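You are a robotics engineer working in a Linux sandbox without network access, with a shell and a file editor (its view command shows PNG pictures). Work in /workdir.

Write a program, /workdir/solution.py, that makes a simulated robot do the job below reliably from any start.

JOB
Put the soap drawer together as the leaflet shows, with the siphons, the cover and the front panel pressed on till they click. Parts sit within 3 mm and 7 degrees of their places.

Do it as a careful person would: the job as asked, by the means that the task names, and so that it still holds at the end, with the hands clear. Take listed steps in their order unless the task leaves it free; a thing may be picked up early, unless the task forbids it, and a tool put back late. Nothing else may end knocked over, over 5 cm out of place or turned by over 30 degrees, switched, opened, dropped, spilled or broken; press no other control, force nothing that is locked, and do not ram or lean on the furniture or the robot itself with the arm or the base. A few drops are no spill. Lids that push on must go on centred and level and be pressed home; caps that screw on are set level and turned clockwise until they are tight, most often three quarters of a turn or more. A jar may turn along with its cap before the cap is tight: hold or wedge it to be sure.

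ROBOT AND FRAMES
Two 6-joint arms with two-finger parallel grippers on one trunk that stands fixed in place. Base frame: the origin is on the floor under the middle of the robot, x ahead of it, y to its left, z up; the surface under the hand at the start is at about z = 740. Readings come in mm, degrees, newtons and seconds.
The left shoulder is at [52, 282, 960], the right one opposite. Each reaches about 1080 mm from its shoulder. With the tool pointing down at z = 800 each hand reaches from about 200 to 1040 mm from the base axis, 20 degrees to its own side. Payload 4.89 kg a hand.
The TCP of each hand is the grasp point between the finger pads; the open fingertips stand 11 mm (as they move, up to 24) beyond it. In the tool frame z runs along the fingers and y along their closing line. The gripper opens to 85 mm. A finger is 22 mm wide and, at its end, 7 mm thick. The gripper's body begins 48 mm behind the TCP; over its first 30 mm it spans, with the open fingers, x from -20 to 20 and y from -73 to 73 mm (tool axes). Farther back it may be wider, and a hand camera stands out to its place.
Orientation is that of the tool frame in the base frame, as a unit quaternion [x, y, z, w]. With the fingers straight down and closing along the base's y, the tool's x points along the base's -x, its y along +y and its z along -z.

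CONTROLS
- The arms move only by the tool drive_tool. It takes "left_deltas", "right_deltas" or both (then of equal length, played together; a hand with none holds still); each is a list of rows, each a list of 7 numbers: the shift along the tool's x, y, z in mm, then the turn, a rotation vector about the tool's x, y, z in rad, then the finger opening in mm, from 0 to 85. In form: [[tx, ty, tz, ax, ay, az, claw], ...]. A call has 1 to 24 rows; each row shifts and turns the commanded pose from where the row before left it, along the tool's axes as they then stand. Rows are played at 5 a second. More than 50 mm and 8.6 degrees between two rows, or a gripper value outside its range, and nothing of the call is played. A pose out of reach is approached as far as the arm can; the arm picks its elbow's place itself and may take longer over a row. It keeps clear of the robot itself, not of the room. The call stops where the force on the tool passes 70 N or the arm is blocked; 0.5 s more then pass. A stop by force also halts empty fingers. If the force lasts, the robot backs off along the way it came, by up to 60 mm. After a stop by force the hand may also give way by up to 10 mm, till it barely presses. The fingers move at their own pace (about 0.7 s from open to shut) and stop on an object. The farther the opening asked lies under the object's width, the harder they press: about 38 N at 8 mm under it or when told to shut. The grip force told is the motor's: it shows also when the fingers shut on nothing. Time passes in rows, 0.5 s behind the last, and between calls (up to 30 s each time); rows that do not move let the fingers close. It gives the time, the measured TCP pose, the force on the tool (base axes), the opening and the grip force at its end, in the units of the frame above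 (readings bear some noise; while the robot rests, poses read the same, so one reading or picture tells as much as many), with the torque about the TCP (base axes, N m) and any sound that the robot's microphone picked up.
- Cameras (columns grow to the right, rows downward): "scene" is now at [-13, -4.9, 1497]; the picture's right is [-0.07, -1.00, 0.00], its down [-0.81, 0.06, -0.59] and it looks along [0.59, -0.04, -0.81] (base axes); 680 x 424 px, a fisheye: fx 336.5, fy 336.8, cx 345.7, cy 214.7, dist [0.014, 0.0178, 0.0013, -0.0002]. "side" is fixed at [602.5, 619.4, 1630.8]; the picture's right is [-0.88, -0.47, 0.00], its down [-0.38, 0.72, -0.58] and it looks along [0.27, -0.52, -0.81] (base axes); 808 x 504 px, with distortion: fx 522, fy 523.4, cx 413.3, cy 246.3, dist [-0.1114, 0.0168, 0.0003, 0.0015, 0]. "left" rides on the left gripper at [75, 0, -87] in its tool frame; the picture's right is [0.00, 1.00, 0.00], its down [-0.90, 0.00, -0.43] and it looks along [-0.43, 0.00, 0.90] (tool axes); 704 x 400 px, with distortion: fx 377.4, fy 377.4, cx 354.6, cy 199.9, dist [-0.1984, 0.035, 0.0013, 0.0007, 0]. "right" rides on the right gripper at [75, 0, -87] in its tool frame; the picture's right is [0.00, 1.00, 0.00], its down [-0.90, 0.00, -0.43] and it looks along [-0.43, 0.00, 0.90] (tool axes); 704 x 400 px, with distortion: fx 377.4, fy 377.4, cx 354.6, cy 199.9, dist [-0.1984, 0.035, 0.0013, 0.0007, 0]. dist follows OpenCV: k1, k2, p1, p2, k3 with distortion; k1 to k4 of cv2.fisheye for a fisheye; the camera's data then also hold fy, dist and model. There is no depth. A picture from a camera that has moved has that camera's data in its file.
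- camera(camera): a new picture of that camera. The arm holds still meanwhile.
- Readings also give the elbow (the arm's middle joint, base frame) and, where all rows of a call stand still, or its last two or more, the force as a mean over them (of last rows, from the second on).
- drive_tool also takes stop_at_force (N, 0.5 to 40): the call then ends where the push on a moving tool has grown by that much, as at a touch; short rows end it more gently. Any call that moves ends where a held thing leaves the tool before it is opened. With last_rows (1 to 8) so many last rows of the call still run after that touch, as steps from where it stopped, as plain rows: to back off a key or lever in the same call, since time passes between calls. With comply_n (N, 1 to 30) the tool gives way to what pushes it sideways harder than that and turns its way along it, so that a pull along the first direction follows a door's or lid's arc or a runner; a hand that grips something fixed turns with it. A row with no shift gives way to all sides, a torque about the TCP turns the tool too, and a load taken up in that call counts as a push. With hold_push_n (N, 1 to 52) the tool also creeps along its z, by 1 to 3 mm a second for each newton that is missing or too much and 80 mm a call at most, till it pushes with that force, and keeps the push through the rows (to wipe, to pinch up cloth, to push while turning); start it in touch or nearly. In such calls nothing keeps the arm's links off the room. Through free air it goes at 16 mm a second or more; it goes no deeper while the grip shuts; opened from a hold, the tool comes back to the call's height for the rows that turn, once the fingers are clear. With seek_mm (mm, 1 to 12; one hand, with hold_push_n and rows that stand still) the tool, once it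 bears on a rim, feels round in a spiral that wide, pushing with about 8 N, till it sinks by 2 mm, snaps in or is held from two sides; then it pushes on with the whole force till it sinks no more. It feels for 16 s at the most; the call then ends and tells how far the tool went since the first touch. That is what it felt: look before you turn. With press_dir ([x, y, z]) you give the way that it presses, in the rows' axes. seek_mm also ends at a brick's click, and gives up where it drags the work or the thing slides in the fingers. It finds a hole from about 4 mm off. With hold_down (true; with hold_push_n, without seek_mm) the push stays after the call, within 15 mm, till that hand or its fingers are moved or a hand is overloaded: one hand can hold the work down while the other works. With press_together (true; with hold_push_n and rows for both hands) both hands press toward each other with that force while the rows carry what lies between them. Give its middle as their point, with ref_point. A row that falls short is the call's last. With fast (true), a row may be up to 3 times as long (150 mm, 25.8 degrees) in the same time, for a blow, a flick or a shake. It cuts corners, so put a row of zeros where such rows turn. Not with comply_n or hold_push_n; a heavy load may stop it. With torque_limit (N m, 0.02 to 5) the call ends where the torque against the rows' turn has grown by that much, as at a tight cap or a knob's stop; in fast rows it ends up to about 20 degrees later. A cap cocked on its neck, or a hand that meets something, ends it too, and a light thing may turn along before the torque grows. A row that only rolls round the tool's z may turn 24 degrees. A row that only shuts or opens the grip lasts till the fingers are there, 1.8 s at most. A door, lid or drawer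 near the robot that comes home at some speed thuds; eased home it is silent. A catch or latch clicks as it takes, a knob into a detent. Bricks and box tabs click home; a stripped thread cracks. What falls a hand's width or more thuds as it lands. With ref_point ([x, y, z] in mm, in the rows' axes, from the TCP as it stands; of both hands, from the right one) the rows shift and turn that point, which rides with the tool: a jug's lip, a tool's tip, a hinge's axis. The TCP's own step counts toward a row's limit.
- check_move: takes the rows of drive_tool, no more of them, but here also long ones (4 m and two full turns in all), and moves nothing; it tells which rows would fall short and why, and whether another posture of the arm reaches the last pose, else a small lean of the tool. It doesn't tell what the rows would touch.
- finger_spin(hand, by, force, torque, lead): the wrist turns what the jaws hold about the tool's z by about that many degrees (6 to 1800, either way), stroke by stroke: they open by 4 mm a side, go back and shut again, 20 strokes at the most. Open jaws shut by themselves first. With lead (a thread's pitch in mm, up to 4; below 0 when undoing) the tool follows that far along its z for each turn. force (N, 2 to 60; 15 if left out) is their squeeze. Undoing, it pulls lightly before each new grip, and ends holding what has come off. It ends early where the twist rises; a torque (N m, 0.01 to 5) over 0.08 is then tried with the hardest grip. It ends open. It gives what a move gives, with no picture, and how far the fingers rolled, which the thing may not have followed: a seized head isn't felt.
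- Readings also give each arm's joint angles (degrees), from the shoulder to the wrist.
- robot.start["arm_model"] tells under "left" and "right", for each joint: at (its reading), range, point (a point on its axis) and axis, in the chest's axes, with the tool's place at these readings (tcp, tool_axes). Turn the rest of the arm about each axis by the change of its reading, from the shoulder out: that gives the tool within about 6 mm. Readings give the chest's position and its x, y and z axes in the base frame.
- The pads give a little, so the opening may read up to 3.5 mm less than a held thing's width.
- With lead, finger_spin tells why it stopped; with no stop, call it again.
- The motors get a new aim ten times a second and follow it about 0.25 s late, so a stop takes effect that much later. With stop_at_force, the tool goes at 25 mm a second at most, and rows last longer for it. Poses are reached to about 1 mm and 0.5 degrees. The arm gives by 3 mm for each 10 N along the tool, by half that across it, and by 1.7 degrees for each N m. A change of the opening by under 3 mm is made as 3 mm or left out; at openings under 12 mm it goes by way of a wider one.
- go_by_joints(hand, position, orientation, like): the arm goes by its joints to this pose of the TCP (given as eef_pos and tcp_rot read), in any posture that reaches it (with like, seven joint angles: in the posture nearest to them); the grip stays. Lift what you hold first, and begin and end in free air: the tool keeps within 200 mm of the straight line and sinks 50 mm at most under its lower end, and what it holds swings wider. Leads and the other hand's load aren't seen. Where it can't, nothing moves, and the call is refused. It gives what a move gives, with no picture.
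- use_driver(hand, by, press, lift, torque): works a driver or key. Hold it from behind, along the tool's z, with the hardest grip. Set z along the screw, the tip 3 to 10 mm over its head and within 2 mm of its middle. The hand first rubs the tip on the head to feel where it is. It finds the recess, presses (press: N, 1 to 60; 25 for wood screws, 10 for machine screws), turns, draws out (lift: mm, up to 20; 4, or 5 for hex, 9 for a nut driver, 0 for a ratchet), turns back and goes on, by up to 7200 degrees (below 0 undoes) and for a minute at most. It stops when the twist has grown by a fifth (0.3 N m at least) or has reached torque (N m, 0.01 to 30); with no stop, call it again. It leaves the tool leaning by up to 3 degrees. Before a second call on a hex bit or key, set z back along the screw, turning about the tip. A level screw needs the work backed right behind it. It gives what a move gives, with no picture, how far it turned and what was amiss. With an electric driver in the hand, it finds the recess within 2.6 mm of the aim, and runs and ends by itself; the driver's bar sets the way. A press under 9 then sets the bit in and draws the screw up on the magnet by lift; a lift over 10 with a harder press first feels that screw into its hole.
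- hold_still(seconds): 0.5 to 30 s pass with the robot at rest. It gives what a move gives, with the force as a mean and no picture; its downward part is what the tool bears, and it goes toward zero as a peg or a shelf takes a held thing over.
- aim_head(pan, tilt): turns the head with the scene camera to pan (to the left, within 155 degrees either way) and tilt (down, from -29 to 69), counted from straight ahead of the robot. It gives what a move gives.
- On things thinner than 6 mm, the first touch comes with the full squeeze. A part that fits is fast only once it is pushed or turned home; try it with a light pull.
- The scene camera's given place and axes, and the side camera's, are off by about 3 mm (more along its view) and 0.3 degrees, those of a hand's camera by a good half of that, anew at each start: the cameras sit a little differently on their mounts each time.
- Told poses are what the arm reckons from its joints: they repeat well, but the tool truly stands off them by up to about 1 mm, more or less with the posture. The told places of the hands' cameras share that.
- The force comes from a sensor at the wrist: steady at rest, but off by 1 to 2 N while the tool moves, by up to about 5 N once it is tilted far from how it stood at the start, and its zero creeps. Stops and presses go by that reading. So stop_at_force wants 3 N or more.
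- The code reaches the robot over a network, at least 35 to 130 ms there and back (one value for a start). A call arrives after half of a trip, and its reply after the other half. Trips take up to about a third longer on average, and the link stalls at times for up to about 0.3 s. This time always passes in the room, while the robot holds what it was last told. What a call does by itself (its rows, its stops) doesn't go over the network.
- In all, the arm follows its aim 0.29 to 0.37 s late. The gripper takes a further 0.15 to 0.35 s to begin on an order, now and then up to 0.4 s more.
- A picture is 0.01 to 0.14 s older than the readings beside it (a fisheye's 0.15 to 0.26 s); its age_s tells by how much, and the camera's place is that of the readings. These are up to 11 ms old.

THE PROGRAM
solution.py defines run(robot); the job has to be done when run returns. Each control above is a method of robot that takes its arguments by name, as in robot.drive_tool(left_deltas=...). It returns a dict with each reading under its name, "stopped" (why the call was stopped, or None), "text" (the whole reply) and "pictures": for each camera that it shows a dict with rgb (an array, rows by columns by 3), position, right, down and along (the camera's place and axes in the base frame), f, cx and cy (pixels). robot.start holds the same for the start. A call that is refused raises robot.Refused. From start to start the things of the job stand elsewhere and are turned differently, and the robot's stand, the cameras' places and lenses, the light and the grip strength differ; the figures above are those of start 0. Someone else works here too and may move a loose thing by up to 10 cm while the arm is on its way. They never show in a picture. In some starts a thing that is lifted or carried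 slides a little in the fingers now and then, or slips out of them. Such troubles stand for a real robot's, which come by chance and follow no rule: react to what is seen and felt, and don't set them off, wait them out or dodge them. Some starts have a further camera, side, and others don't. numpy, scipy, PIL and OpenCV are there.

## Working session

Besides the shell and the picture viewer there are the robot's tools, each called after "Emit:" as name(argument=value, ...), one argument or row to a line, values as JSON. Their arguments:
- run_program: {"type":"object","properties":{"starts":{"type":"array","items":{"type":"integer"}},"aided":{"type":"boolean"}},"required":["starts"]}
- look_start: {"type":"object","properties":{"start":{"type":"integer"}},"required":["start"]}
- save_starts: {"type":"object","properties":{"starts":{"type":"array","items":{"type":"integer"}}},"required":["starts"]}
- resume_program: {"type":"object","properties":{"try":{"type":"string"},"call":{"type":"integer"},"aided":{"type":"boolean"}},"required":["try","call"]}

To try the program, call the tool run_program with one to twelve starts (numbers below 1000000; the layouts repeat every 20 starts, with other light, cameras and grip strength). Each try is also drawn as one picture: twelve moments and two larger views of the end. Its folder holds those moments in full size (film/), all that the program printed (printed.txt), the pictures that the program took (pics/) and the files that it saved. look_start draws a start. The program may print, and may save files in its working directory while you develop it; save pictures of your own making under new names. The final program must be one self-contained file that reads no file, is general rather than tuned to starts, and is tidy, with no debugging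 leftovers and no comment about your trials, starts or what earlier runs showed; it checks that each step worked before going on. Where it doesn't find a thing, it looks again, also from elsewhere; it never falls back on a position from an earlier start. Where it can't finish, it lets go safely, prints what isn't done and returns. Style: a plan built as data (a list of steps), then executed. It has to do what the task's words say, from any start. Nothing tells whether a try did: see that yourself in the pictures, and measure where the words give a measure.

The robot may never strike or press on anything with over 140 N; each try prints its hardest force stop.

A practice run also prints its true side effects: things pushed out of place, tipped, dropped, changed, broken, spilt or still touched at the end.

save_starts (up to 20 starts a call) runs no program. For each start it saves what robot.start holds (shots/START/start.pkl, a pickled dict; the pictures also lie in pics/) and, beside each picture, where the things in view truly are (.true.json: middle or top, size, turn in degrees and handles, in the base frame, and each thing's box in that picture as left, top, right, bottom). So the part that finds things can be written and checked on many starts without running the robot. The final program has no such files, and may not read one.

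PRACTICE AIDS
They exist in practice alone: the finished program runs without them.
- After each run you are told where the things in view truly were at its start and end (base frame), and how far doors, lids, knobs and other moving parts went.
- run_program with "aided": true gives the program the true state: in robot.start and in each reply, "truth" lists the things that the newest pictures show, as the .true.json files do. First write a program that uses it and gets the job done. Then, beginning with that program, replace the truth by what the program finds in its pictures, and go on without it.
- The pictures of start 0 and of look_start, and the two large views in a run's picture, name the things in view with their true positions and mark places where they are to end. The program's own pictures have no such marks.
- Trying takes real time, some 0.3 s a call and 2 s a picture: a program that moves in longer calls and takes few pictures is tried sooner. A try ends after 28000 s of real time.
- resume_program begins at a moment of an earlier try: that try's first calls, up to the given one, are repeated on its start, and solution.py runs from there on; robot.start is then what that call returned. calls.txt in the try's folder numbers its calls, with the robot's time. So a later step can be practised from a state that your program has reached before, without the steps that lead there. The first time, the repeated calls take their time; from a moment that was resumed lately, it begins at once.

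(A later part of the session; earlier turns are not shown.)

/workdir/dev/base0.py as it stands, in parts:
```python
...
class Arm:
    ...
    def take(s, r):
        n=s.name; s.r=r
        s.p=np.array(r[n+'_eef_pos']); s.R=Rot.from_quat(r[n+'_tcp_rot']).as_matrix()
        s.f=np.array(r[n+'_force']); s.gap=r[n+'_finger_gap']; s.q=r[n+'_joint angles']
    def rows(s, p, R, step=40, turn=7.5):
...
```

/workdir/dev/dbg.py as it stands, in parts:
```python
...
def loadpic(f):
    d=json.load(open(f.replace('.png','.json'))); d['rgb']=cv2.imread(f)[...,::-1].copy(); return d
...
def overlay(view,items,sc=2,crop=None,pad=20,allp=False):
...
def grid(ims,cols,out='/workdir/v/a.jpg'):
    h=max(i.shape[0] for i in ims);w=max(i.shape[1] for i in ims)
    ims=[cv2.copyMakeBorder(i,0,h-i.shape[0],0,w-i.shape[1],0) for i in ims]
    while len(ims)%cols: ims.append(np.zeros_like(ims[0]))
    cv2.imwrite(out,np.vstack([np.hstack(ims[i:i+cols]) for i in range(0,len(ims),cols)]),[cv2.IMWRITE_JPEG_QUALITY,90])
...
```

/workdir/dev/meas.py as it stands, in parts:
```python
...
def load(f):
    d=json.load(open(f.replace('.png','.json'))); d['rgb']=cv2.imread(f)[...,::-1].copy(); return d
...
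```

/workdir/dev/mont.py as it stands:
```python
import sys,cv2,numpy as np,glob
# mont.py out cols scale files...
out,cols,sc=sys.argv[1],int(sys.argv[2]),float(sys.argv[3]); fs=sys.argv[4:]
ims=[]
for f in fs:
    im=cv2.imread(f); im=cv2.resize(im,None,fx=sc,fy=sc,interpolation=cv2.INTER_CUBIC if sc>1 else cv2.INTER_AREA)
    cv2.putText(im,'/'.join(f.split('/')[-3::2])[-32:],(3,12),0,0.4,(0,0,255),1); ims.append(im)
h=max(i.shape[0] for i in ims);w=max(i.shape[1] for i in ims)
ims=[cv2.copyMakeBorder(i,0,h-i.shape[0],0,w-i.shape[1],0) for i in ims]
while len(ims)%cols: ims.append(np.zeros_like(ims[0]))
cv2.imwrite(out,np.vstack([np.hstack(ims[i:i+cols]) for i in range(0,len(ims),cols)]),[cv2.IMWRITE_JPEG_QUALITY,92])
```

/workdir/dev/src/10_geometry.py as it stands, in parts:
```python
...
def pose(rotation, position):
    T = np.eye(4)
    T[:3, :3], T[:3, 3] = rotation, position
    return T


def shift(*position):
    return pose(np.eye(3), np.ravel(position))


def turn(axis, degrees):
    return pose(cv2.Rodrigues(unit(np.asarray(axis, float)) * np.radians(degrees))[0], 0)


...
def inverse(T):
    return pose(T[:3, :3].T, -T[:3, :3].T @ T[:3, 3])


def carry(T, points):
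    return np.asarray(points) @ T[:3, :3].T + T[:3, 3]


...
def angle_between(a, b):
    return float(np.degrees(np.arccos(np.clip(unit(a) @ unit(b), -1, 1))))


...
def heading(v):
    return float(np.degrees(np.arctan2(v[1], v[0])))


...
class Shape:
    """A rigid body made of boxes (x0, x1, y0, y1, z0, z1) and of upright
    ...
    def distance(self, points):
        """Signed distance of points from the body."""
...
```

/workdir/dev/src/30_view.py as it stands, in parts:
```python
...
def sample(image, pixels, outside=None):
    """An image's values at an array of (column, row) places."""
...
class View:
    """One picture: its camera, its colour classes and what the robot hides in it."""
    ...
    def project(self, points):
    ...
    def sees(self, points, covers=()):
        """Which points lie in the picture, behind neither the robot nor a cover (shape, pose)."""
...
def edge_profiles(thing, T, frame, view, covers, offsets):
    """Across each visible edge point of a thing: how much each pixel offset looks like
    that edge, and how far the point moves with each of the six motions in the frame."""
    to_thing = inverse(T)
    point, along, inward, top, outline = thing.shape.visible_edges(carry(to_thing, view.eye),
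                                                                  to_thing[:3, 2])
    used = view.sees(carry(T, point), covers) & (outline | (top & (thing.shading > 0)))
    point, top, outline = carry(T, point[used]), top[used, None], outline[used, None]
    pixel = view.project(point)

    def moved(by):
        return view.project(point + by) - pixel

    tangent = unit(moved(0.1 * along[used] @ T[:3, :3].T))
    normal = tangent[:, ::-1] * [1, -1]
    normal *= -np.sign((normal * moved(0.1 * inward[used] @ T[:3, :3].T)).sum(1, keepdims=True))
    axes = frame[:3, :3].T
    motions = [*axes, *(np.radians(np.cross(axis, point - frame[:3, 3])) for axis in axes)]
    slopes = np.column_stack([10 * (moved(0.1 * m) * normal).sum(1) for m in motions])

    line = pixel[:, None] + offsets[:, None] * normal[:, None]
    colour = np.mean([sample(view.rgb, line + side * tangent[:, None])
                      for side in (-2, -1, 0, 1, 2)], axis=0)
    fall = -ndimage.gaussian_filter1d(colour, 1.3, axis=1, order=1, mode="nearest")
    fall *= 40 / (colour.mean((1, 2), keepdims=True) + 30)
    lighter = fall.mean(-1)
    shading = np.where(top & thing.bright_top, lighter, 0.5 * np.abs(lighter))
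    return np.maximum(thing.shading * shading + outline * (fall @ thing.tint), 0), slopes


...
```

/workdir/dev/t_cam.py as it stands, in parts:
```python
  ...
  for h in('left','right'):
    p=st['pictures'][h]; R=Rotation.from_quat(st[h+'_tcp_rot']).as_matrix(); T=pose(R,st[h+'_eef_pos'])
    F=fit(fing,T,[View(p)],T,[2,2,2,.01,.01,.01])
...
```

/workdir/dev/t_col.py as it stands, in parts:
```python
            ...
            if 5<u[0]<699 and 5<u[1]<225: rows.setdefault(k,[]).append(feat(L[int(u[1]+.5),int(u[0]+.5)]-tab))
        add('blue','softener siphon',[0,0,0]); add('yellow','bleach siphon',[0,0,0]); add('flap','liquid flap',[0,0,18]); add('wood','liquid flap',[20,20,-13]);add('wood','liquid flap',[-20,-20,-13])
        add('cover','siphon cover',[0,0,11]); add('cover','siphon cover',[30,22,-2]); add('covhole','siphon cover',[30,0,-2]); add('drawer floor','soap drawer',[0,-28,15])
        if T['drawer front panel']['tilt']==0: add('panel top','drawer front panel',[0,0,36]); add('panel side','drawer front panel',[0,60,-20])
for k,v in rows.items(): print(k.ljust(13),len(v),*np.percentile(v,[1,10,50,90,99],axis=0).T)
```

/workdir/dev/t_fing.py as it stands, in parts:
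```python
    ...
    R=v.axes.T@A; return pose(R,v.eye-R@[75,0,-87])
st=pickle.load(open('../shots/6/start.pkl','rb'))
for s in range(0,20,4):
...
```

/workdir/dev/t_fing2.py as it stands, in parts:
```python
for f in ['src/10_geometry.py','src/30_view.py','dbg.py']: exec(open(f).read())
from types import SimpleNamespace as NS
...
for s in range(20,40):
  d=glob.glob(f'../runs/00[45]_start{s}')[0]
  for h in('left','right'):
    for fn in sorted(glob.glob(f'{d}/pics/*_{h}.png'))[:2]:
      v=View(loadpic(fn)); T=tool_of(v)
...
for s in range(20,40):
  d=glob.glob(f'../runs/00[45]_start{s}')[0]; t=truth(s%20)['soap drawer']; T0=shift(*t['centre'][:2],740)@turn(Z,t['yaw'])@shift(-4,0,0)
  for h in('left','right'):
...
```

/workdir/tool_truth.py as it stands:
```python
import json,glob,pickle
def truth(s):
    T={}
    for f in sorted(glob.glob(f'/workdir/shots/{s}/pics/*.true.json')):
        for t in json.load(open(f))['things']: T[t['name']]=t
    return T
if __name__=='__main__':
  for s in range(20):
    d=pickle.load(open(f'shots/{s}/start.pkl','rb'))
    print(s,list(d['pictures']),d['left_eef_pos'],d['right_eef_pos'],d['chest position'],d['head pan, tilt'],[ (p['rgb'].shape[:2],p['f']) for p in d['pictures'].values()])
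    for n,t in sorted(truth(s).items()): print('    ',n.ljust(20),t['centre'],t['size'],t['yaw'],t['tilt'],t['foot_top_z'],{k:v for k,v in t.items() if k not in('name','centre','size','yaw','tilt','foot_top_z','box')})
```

View /workdir/v/a.jpg

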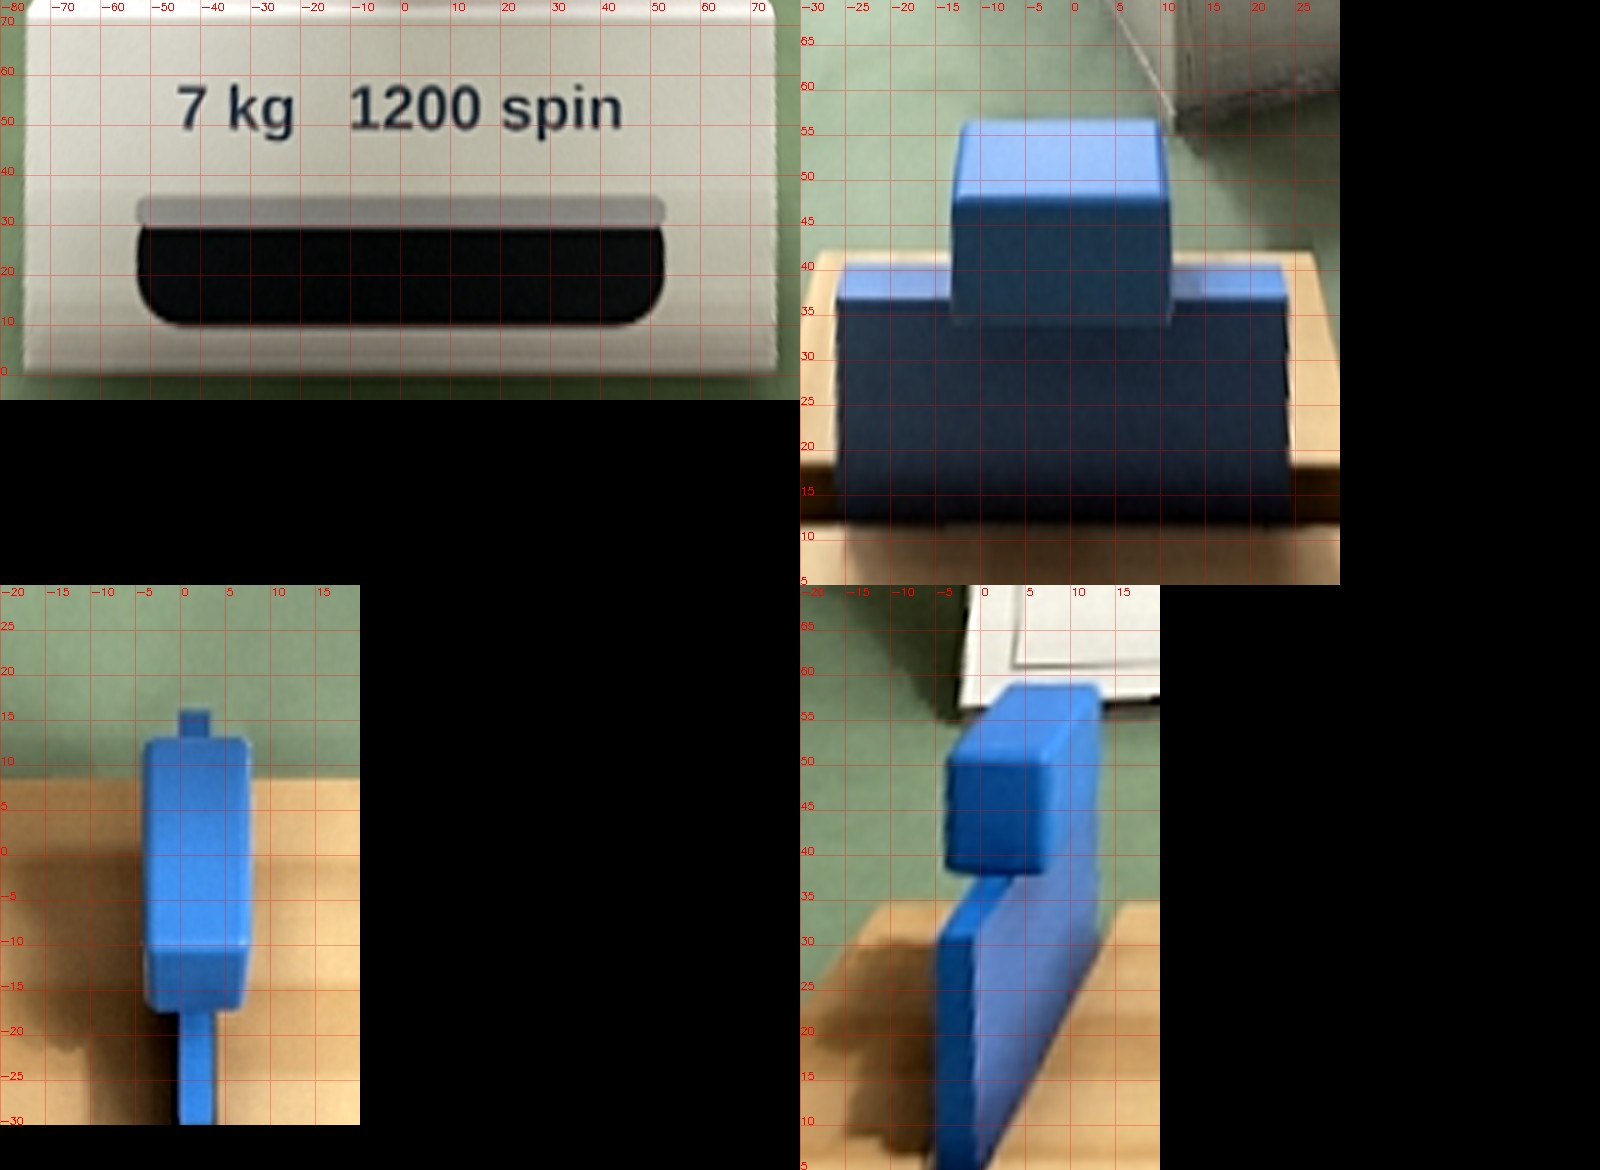

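```bash
cd /workdir/dev && cat > src/20_models.py <<'E'
# ----------------------------------------------------------------------------
# The things of the job
# ----------------------------------------------------------------------------

UPRIGHT = np.eye(4)
HALF_TURNS = np.array([UPRIGHT, turn(Z, 180)])
ALL_ROUND = np.array([turn(Z, a) for a in range(0, 360, 15)])
TINTS = {"pale": (1, -2, 1), "blue": (-1, 0, 1), "yellow": (0.7, 0.3, -1),
         "wood": (1, -0.7, -0.3), "dark": (0, -1, 0)}


@dataclass(eq=False)
class Grasp:
    pose: np.ndarray  # the tool in the thing's frame
    width: float
    cost: float


@dataclass(eq=False)
class Thing:
    name: str
    colour: str
    shape: Shape
    rests: list               # the ways it can lie, each a pose on a table top at the origin
    twins: np.ndarray = field(default_factory=lambda: UPRIGHT[None])  # its symmetries
    shading: float = 0.0      # weight of light and shade, beside colour, in finding its edges
    marks: tuple = ()         # (points, colour, weight): patches that tell its sides apart
    grasps: tuple = ()
    safe_rests: int = 1       # so many of the first rests are fit to set it down in
    seat: np.ndarray = None   # its place in the drawer
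    entry: float = 0.0        # it is clear of the drawer this far above the seat
    clicks: bool = False


def fingertip(gap):
    """How far the fingertips stand beyond the TCP at an opening."""
    return np.sqrt(57.5 ** 2 - (gap / 2 - 5.5) ** 2) - 33


def resting(shape, rotation, height=0.0):
    points = carry(rotation, shape.points)
    return shift(*-carry(rotation, shape.middle)[:2], height - points[:, 2].min()) @ rotation


def pinches(frame, width, floor, bite, leans, cost=0.0):
    """Grasps that close along a frame's y and lean from its z. The fingertips reach bite
    beyond its z axis, and their lowest corner stays at the height floor."""
    return [Grasp(frame
                  @ shift(0, 0, floor + bite * np.cos(np.radians(lean))
                          + 11 * abs(np.sin(np.radians(lean))))
                  @ turn(Y, 180 + lean) @ shift(0, 0, bite - fingertip(width)), width, cost)
            for lean in sorted({sign * lean for lean in leans for sign in (-1, 1)})]


def patch(xs, ys, zs):
    return np.array(list(itertools.product(xs, ys, zs)), float)


SMALL_LEANS = (0, 8, 15, 22, 30, 38, 45)


def make_drawer():
    walls = [(-110, 110, -56, 56, 0, 2.5), (-110, 110, -56, -53.5, 0, 55),
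             (-110, 110, 53.5, 56, 0, 55), (-110, 110, -1.25, 1.25, 0, 55),
             (-110, -107.5, -56, 56, 0, 55), (107.5, 110, -56, 56, 0, 55),
             (-11.25, -8.75, 0, 56, 0, 55), (48.75, 51.25, 0, 56, 0, 35)]
    ribs = [(x, x + 3.5, y, y + 5, 0, 46) for x in (-36, -27.5) for y in (-53.5, -6.25)]
    rail = [(110, 114, -12, 12, 0, 45), (114, 118, -22, 22, 0, 45), (115, 117, -19, 19, 45, 52)]
    shape = Shape(walls + ribs + rail, [(20, 27.4, 6, 0, 35), (79.5, 27.4, 4.5, 0, 35)])
    return Thing("drawer", "pale", shape, [UPRIGHT], shading=1.0,
                 grasps=[grasp for x in (-60, 15, 70) for flip in HALF_TURNS
                         for grasp in pinches(shift(x, 0, 0) @ flip, 2.5, 38, 14, SMALL_LEANS,
                                              abs(x) / 60)])


def make_flap():
    shape = Shape([(-2, 2, -25, 25, 0, 38), (-6, 6, -12, 12, 38, 50)], step=1.5)
    rests = [resting(shape, turn(Y, 84)), resting(shape, UPRIGHT, 6)]
    return Thing("flap", "blue", shape, rests, HALF_TURNS, shading=0.2,
                 grasps=pinches(turn(Z, 90), 12, 33, 12, SMALL_LEANS)
                 + pinches(UPRIGHT, 24, 39.5, 10, (*SMALL_LEANS, 55), 2.0),
                 seat=shift(-30, -27.4, 2.5), entry=52.5)


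def make_siphon(colour, radius, post_x):
    shape = Shape(cylinders=[(0, 0, radius, 0, 27), (0, 0, 16, 27, 30), (0, 0, 7, 30, 46)],
                  step=1.5)
    lying = 90 - np.degrees(np.arctan2(16 - radius, 27))
    rests = [resting(shape, turn(Y, a)) for a in (0, lying, 119, 180)]
    return Thing(colour + " siphon", colour, shape, rests, ALL_ROUND,
                 grasps=pinches(UPRIGHT, 14, 31.5, 9, (*SMALL_LEANS, 52, 60, 68, 76, 90))
                 + pinches(turn(Y, 180), 2 * radius, -25, 6, (45, 60, 75, 90), 0.5),
                 safe_rests=2, seat=shift(post_x, 27.4, 8), entry=47, clicks=True)


def make_cover():
    shape = Shape([(-60.5, 60.5, 16, 28.5, 6, 9), (-60.5, 60.5, -28.5, -16, 6, 9),
                   (-60.5, -47, -16, 16, 6, 9), (47, 60.5, -16, 16, 6, 9),
                   (-16, 16, -16, 16, 6, 9), (-7, 7, -15, 15, 9, 23),
                   (-56, 56, 22.5, 25, 0, 6), (-56, 56, -25, -22.5, 0, 6)], step=2)
    return Thing("cover", "pale", shape, [UPRIGHT], HALF_TURNS, shading=0.3,
                 grasps=pinches(turn(Z, 90), 14, 10.5, 10, SMALL_LEANS)
                 + pinches(UPRIGHT, 30, 10.5, 10, SMALL_LEANS, 1.0),
                 seat=shift(49.4, 27.4, 49), entry=6, clicks=True)


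def make_panel():
    shape = Shape([(-11.8, 11.8, -75, 75, 0, 72)], step=2.5)
    rests = [resting(shape, r) for r in (UPRIGHT, turn(X, 90), turn(X, -90), turn(Y, -90),
                                         turn(Y, 90), turn(X, 180))]
    grasps = []
    for flip in turn(Z, 90) @ HALF_TURNS:
        grasps += pinches(flip, 23.6, 46, 14, (*SMALL_LEANS, 55))
        for flat, along in itertools.product(rests[3:5], (-30, 0, 30)):
            grasps += pinches(inverse(flat) @ flip @ shift(along, 0, 0), 72, 3, 8,
                              (0, 20, 35, 45, 55), abs(along) / 100)
    across = range(-44, 45, 4)
    marks = [(patch([12.2], across, (15, 20, 25)), "dark", 1.0),
             (patch([12.2], across, (42, 65)), "dark", -0.6),
             (patch([-12.2], (-44, -36, -28, 28, 36, 44), (20, 52)), "dark", -0.4)]
    return Thing("front panel", "pale", shape, rests, shading=1.0, marks=marks, grasps=grasps,
                 safe_rests=5, seat=shift(122.4, 0, 2), entry=53, clicks=True)


DRAWER, FLAP, COVER, PANEL = make_drawer(), make_flap(), make_cover(), make_panel()
BLUE_SIPHON, YELLOW_SIPHON = make_siphon("blue", 10.2, 20), make_siphon("yellow", 8.8, 79.5)
BLOCK = Thing("slotted block", "wood",
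              Shape([(-30, -3, -35, 35, 0, 18), (3, 30, -35, 35, 0, 18), (-3, 3, -35, 35, 0, 6)]),
              [UPRIGHT], HALF_TURNS)
LEAFLET = Thing("leaflet", "pale", Shape([(-210, 210, -148, 148, -3, 0)], step=8),
                [shift(0, 0, 133) @ turn(X, 63)], shading=1.0)
OPEN_PADS = Thing("finger pads", "dark",
                  Shape([(-9.6, 9.6, 42, 45.1, -28, 9.3), (-9.6, 9.6, -45.1, -42, -28, 9.3)], step=1),
                  [])
THINGS = (LEAFLET, DRAWER, PANEL, COVER, BLOCK, FLAP, BLUE_SIPHON, YELLOW_SIPHON)
E
python3 - <<'E'
p='src/30_view.py'; s=open(p).read()
s=s.replace("np.where(top & thing.bright_top, lighter, 0.5 * np.abs(lighter))","np.where(top, lighter, 0.5 * np.abs(lighter))")
s=s.replace("    return np.maximum(thing.shading * shading + outline * (fall @ thing.tint), 0), slopes","    tinted = outline * (fall @ TINTS[thing.colour])\n    return np.maximum(thing.shading * shading + tinted, 0), slopes")
open(p,'w').write(s)
E
cd /workdir; python3 dev/mont.py v/a.jpg 3 0.8 $(for s in 20 21 28 35 39; do d=$(ls -d runs/00[45]_start$s); ls $d/pics/*_left.png | sed -n 2p;  ls $d/pics/*_right.png | sed -n 2p; ls $d/pics/*_scene.png | tail -1; done)
```

```text
(no output)
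```

View /workdir/v/a.jpg

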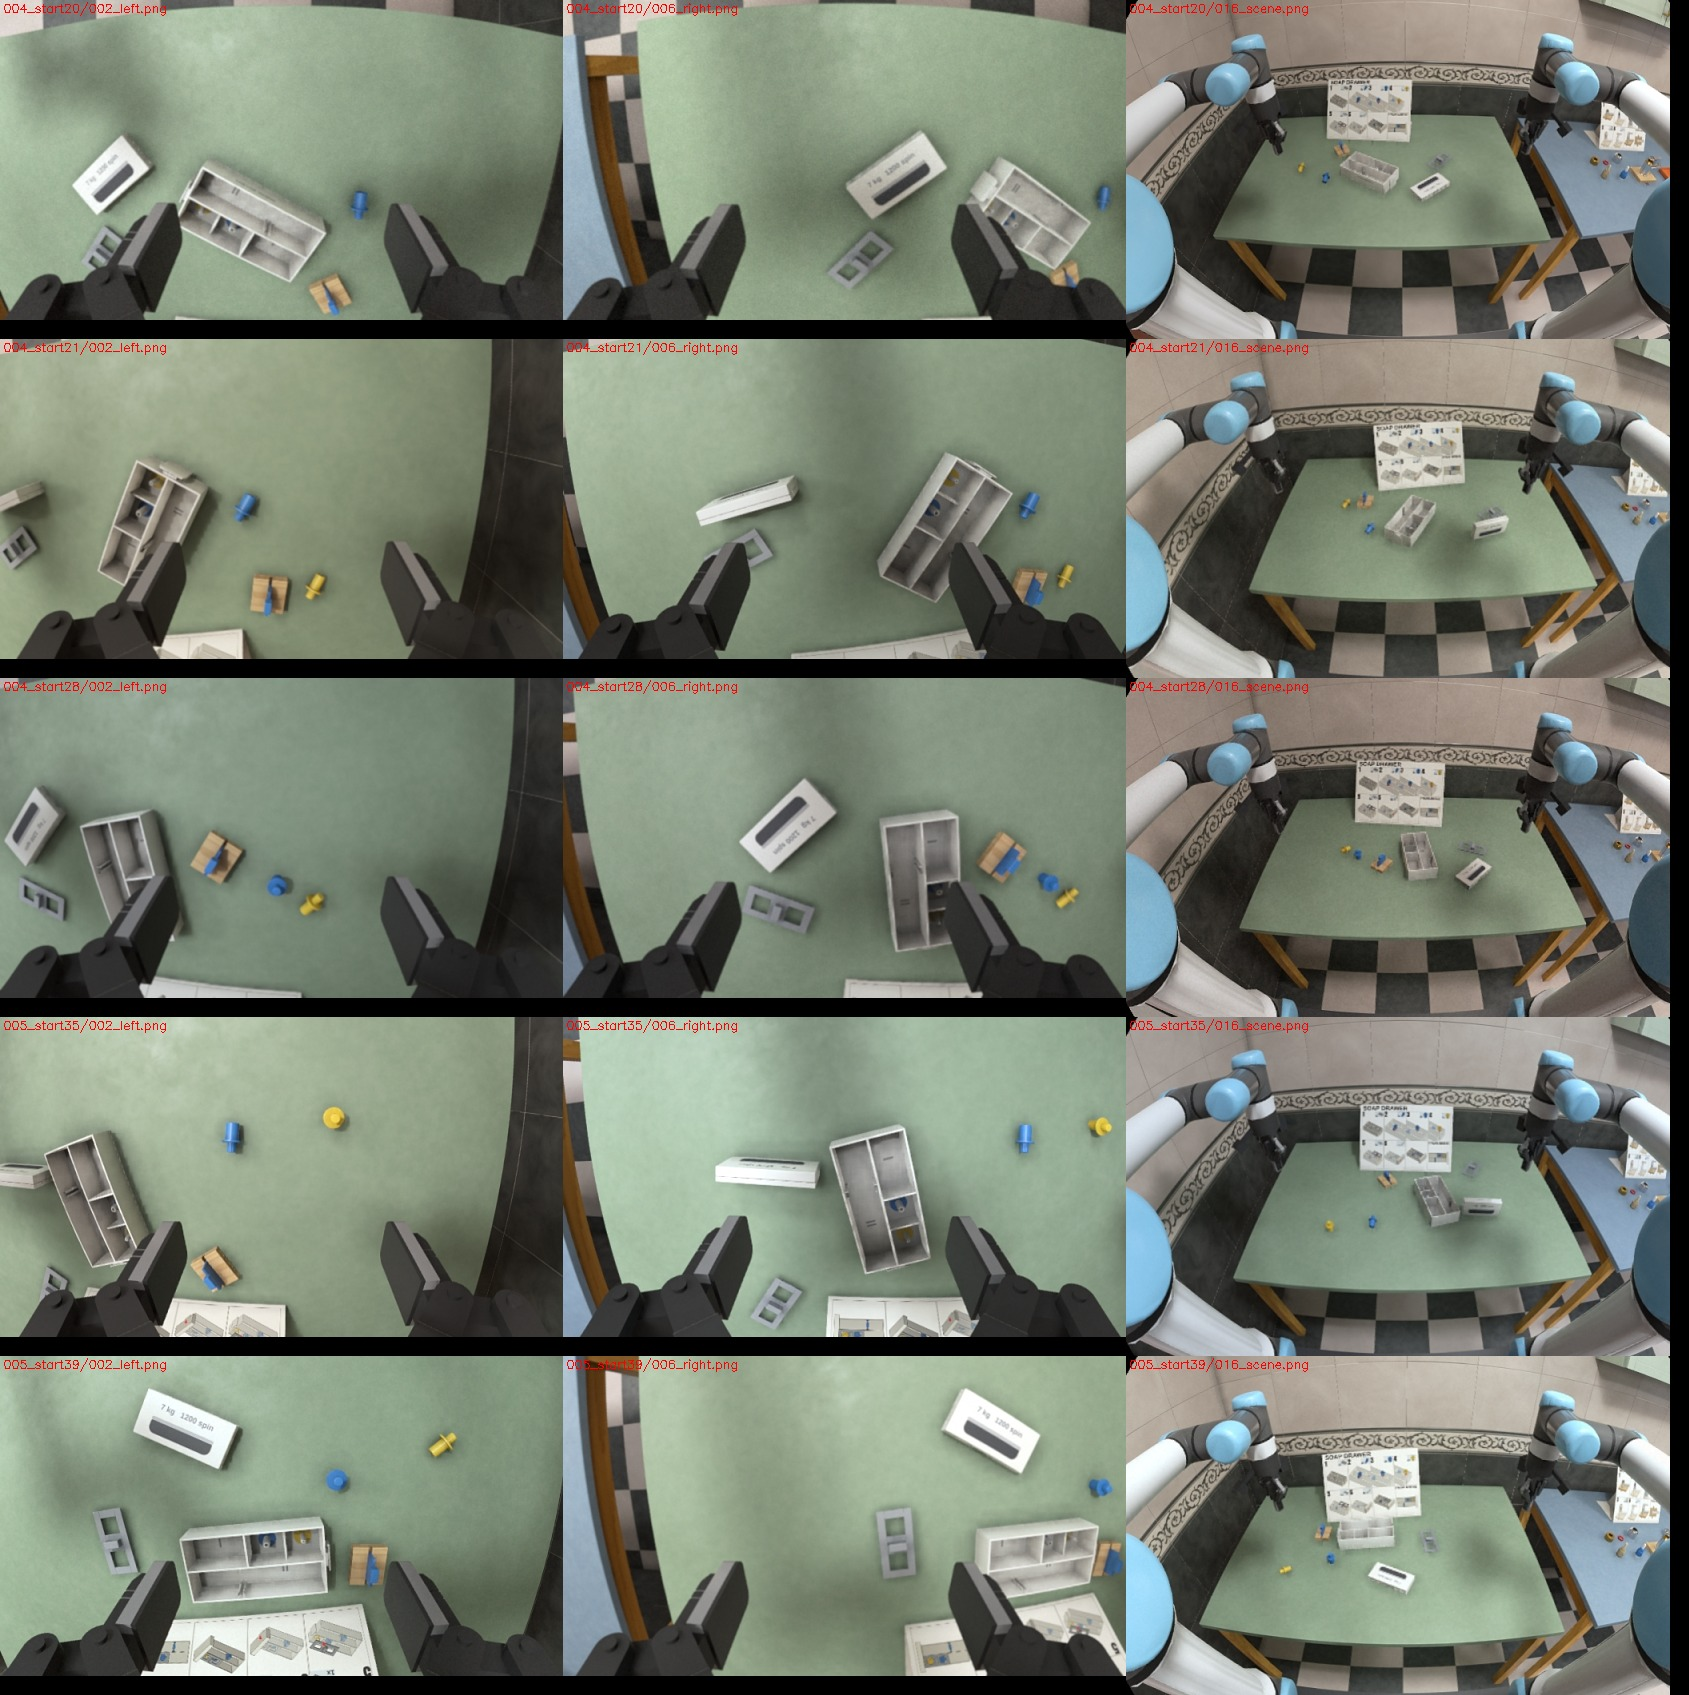

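```bash
cd /workdir/dev && cat > src/40_search.py <<'E'
# ----------------------------------------------------------------------------
# Finding a thing anywhere on the table
# ----------------------------------------------------------------------------

CELL = 4.0
GRID = np.stack(np.meshgrid(np.arange(360, 1300, CELL), np.arange(-640, 640, CELL), [TABLE_Z],
                            indexing="ij"), -1)[:, :, 0]


class Finder:
    """Searches a set of views. What has been found hides its share of each picture."""

    def __init__(self, views):
        self.views = views
        self.found = {}
        self.open = [(view.free_range > 5e3).astype(np.float32) for view in views]

    def accept(self, thing, T):
        self.found[thing] = T

    def _occupancy(self, colour, height):
        """How surely each cell at a height shows a colour in all views that see it."""
        least, count = np.ones(GRID.shape[:2], np.float32), 0
        for view, seen in zip(self.views, self.open):
            seen = seen.copy()
            for thing, T in self.found.items():
                if thing.colour in (colour, "pale"):
                    outline = view.project(carry(T, thing.shape.points)).astype(np.int32)
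                    cv2.fillConvexPoly(seen, cv2.convexHull(outline), 0)
            pixels = view.project(GRID + height * Z)
            seen = sample(cv2.erode(seen, None, iterations=2), pixels, 0) > 0.5
            least = np.minimum(least, np.where(seen, sample(view.classes[colour], pixels), 1))
            count = count + seen
        return least * np.array([0.3, 0.8, 1], np.float32)[np.minimum(count, 2)]

    def _guesses(self, thing):
        """The best poses in each rest: sections of the body are matched with the occupancy."""
        half = int(thing.shape.radius / CELL) + 5
        square = patch(*[np.arange(-half, half + 1) * CELL] * 2, [0])
        layers = {}
        for rest in thing.rests:
            top = carry(rest, thing.shape.points)[:, 2].max()
            heights = sorted({CELL * round(share * top / CELL) for share in (0.33, 0.6, 0.87)})
            sections = []
            for height in heights:
                if height not in layers:
                    layers[height] = self._occupancy(thing.colour, height)
                inside = thing.shape.distance(carry(inverse(rest), square + height * Z)) < 2
                inside = inside.reshape(2 * half + 1, -1)
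                inside = ndimage.binary_fill_holes(inside) if thing is DRAWER else inside
                away = ndimage.distance_transform_edt(~inside)
                sections.append((inside, (away > 1.2) & (away < 4)))
            inner, outer = np.sum(sections, axis=(0, 2, 3))
            kernels = [np.float32(inside / inner - 0.8 * ring / outer) for inside, ring in sections]
            peaks = []
            for yaw in range(0, 360, 3 if thing is LEAFLET else 10):
                spin = cv2.getRotationMatrix2D((half, half), yaw, 1)
                score = sum(cv2.filter2D(layers[height], -1, cv2.warpAffine(k, spin, k.shape))
                            for height, k in zip(heights, kernels))
                best = np.unravel_index(score.argmax(), score.shape)
                peaks.append((score[best], shift(GRID[best]) @ turn(Z, yaw)))
            score, stand = max(peaks, key=lambda peak: peak[0])
            for flip in HALF_TURNS:
                yield score, stand @ flip @ rest

    def find(self, thing):
        """The fits of a thing, the likeliest first, each with its merit."""
        covers = [(other.shape, T) for other, T in self.found.items()]
        guesses = list(self._guesses(thing))
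        best = max(score for score, _ in guesses)
        ranked = []
        for score, guess in guesses:
            if score > best - 0.25:
                result = fit(thing, guess, self.views, shift(carry(guess, thing.shape.middle)),
                             (4, 4, 1, 0.5, 0.5, 6), covers)
                merit = (0.5 * score + result.support * min(1, result.count / 60)
                         + 0.5 * marks_seen(thing, result.pose, self.views, covers))
                ranked.append((merit, result, score))
        return sorted(ranked, key=lambda each: -each[0])


def marks_seen(thing, T, views, covers):
    """How well the light and dark patches of a thing agree with a pose: from -1 to 1."""
    total = 0.0
    for points, colour, weight in thing.marks:
        points = carry(T, points)
        values = np.concatenate([
            sample(view.classes[colour], view.project(points))[
                view.sees(points, [*covers, (thing.shape, T)])] for view in views])
        total += weight * (values - 0.3 * (weight > 0)).sum() / max(len(values), len(points))
    return total
E
cat > src/50_reach.py <<'E'
# ----------------------------------------------------------------------------
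# Where the arms reach, and the room they take
# ----------------------------------------------------------------------------

UPPER_ARM, FOREARM, SIDESTEP, WRIST, HAND = 425.0, 392.0, 134.0, 100.0, 242.0
DOWN = turn(Y, 180)
CAMERA = shift(75, 0, -87) @ turn(Y, -25.5)


def hand_balls(gap):
    """The gripper and its camera as balls (x, y, z, radius) in the tool frame."""
    y, tip = gap / 2, fingertip(gap)
    knuckle = np.array([0, 55 + 0.085 * gap, -63 - 0.28 * gap, 14])
    joint = np.array([0, y + 23, tip - 51, 11])
    finger = [(x, y + 3.5, tip - z, 4) for x in (-7.5, 0, 7.5) for z in (3.5, 11, 19, 27, 34)]
    finger += [(0, y + 8, tip - 21, 7), (0, y + 12, tip - 33, 10), joint, (joint + knuckle) / 2,
               knuckle, (0, 22, -68, 22)]
    for x in (-11, 11):
        finger += [(x, y + 8, tip - 45, 8), (x, y + 20, tip - 51, 7), (x, y / 2 + 11, tip / 2 - 61, 9)]
    finger = np.array(finger, float)
    return np.vstack([finger, finger * [1, -1, 1, 1],
                      [(0, 0, -68, 21), (0, 0, -108, 42), (50, 0, -105, 14), (80, 0, -97, 25)]])


class Linkage:
    """One arm's geometry. A posture is: the heading of the arm's plane, the wrist's reach and
    height in that plane, and the three wrist angles (radians), all as for the left arm."""

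    def __init__(self, base):
        self.mirror = np.diag([1.0, np.sign(base[1]), 1.0, 1.0])
        self.base = base * self.mirror.diagonal()[:3]

    @staticmethod
    def _plane(swing, pitch):
        c, s, zero = np.cos(swing), np.sin(swing), np.zeros_like(swing)
        out, side = np.stack([c, s, zero], -1), np.stack([-s, c, zero], -1)
        return out, side, out * np.cos(pitch)[..., None] - Z * np.sin(pitch)[..., None]

    def posture(self, tools):
        T = self.mirror @ tools @ self.mirror
        x, y, z = T[..., :3, 0], T[..., :3, 1], T[..., :3, 2]
        hub = T[..., :3, 3] - HAND * z - self.base
        away = np.maximum(np.hypot(hub[..., 0], hub[..., 1]), SIDESTEP)
        swing = np.arctan2(hub[..., 1], hub[..., 0]) + np.arcsin(SIDESTEP / away)
        pitch = np.arctan2(-z[..., 0] * np.cos(swing) - z[..., 1] * np.sin(swing), -z[..., 2])
        out, side, link = self._plane(swing, pitch)
        wrist = hub - WRIST * link
        return np.stack([swing, (wrist * out).sum(-1), wrist[..., 2], pitch,
                         np.arcsin(np.clip((z * side).sum(-1), -1, 1)),
                         np.arctan2(-(y * link).sum(-1), -(x * link).sum(-1))], -1)

    def tool(self, postures):
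        swing, reach, height, pitch, lean, roll = np.moveaxis(postures, -1, 0)[..., None]
        out, side, link = self._plane(swing[..., 0], pitch[..., 0])
        z = np.cross(side, link) * np.cos(lean) + side * np.sin(lean)
        x = np.cross(z, link) * np.sin(roll) - link * np.cos(roll)
        place = self.base + reach * out + height * Z - SIDESTEP * side + WRIST * link + HAND * z
        T = np.zeros(postures.shape[:-1] + (4, 4))
        T[..., :3, :], T[..., 3, 3] = np.stack([x, np.cross(z, x), z, place], -1), 1
        return self.mirror @ T @ self.mirror

    @staticmethod
    def _bends(postures):
        reach, height = postures[..., 1], postures[..., 2]
        elbow = np.arccos(np.clip((reach ** 2 + height ** 2 - UPPER_ARM ** 2 - FOREARM ** 2)
                                  / (2 * UPPER_ARM * FOREARM), -1, 1))
        return np.arctan2(reach, height) - np.arctan2(
            FOREARM * np.sin(elbow), UPPER_ARM + FOREARM * np.cos(elbow)), elbow

    def slack(self, postures):
        """Degrees left to the nearest limit; below zero a posture is not to be used."""
        shoulder, elbow = np.degrees(self._bends(postures))
        swing, _, _, pitch, lean, roll = np.degrees(np.moveaxis(postures, -1, 0))
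        return np.min([elbow - 12, 145 - elbow, 80 - np.abs(swing), shoulder + elbow - pitch + 50,
                       200 - shoulder - elbow + pitch, 72 - np.abs(lean), 173 - np.abs(roll)], axis=0)

    def balls(self, postures, gap):
        """The whole arm as balls (x, y, z, radius) in the base frame."""
        out, side, link = self._plane(postures[..., 0], postures[..., 3])
        shoulder = self._bends(postures)[0][..., None]
        tools = self.tool(postures)
        z = tools[..., :3, 2] * self.mirror.diagonal()[:3]
        elbow = self.base + UPPER_ARM * (out * np.sin(shoulder) + Z * np.cos(shoulder))
        wrist = self.base + postures[..., 1:2] * out + postures[..., 2:3] * Z
        hub = wrist - SIDESTEP * side + WRIST * link
        rods = [(self.base - 138 * side, elbow - 138 * side, 62, 6),
                (elbow - 150 * side, elbow + 10 * side, 68, 3), (elbow, wrist, 48, 8),
                (wrist + 25 * side, wrist - SIDESTEP * side, 47, 4),
                (hub - 125 * link, hub, 47, 4), (hub - 25 * z, hub + 95 * z, 46, 4)]
        arm = np.stack([np.insert(a + (b - a) * t, 3, radius, -1)
                        for a, b, radius, n in rods for t in np.linspace(0, 1, n)], -2)
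        return np.concatenate([arm * self.mirror.diagonal(), placed(tools, hand_balls(gap))], -2)


def placed(frames, balls):
    """Balls given in a frame, or in each of many frames, in the base frame."""
    result = np.insert(balls[:, :3], 3, 1, -1) @ np.swapaxes(frames, -1, -2)
    result[..., 3] = balls[:, 3]
    return result


def clearance(balls, obstacles, enough=40.0):
    """The least gap between each set of balls and the table or an obstacle (shape, pose)."""
    gaps = np.minimum(balls[..., 2] - balls[..., 3] - TABLE_Z, enough)
    for shape, T in obstacles:
        local = carry(inverse(T), balls[..., :3])
        beyond = np.maximum(shape.points.min(0) - local, local - shape.points.max(0)).max(-1)
        near = beyond - balls[..., 3] < gaps
        gaps[near] = np.minimum(gaps[near], shape.distance(local[near]) - balls[near][:, 3])
    return gaps.min(-1)


def ball_gap(balls, others):
    """The least gap between each set of balls and other balls."""
    apart = np.linalg.norm(balls[..., None, :3] - others[:, :3], axis=-1)
    return (apart - balls[..., None, 3] - others[:, 3]).min((-1, -2))
E
cat > t_find.py <<'E'
import glob,time,sys
for f in sorted(glob.glob('src/[1-5]*.py'))+['dbg.py']: exec(open(f).read())
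from tool_truth import truth
L={h:Linkage(np.array([60,s*420,960.])) for h,s in(('left',1),('right',-1))}
st=pickle.load(open('../shots/6/start.pkl','rb'))
for h in L:
    T=pose(Rotation.from_quat(st[h+'_tcp_rot']).as_matrix(),st[h+'_eef_pos']); p=L[h].posture(T); T2=T@turn([1,2,3],50)
    print(np.degrees(p[[0,3,4,5]]),np.degrees(L[h]._bends(p)),st[h+'_joint angles'],abs(L[h].tool(L[h].posture(T2))-T2).max())
def tool_of(v):
    A=np.array([[0,1,0],[-.9029,0,-.4299],[-.4299,0,.9029]])
    R=v.axes.T@A; return pose(R,v.eye-R@[75,0,-87])
NM=dict(zip(THINGS,('soap drawer leaflet','soap drawer','drawer front panel','siphon cover','slotted block','liquid flap','softener siphon','bleach siphon')))
ims=[]
for s in map(int,sys.argv[1:]):
  d=glob.glob(f'../runs/00[45]_start{s}')[0]; vs=[]; tr=truth(s%20); t0=time.time()
  for h in L:
    pic=loadpic(sorted(glob.glob(f'{d}/pics/*_{h}.png'))[1]); v=View(pic); T=tool_of(v)
    F=fit(OPEN_PADS,T,[v],T,[2,2,3,.01,.01,.01],reaches=(20,12,6,4)); off=T[:3,3]-F.pose[:3,3]; print(h,off,round(F.support,2),end=' ')
    vs.append(View(pic,off,placed(T,hand_balls(85))))
  vs.append(View(loadpic(sorted(glob.glob(f'{d}/pics/*_scene.png'))[-1]),0,np.vstack([L[h].balls(L[h].posture(shift(541,g*337,1113)@turn(Z,-35*g)@DOWN),0) for h,g in(('left',1),('right',-1))])))
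  fd=Finder(vs); print('start',s)
  for th in THINGS:
    r=fd.find(th); m,F,sc=r[0]; fd.accept(th,F.pose); t=tr.get(NM[th])
    e=carry(F.pose,th.shape.middle)-t['centre']
    ax=F.pose[:3,2] if t['tilt']>45 else F.pose[:3,0]
    print(f"  {th.name[:5]} m{m:.2f} s{sc:.2f} u{F.support:.2f} next{r[1][0]:.2f} e{np.linalg.norm(e):.0f} y{(heading(ax)-t['yaw']+90)%360-90:.0f} t{angle_between(F.pose[:3,2],Z)-t['tilt']:.0f}",end='\n' if th in(COVER,YELLOW_SIPHON) else '')
  for v in vs:
    v.rgb[v.free_range<5e3]*=[.5,.5,1]; ims.append(overlay(v,[(t.shape,T) for t,T in fd.found.items()],1))
print(time.time()-t0)
grid(ims[:12],3)
E
python3 t_find.py 20 21 28 35
```

```text
[ 11.74  -0.     0.   -11.74] [16.62 91.73] [-11.7, 16.6, 0.0, 91.7, 108.3, 90.0, -11.7] 5.684341886080802e-14
[-12.66   0.     0.    12.66] [19.92 85.94] [12.7, 19.9, 0.0, 85.9, 105.8, 90.0, 12.6] 2.2737367544323206e-13
left [ 0.74  0.33 -0.19] 0.82 right [ 1.75 -0.72  0.09] 0.76 start 20Traceback (most recent call last):
  File "/workdir/dev/t_find.py", line 24, in <module>
    e=carry(F.pose,th.shape.middle)-t['centre']
                                    ~^^^^^^^^^^
TypeError: 'NoneType' object is not subscriptable
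```

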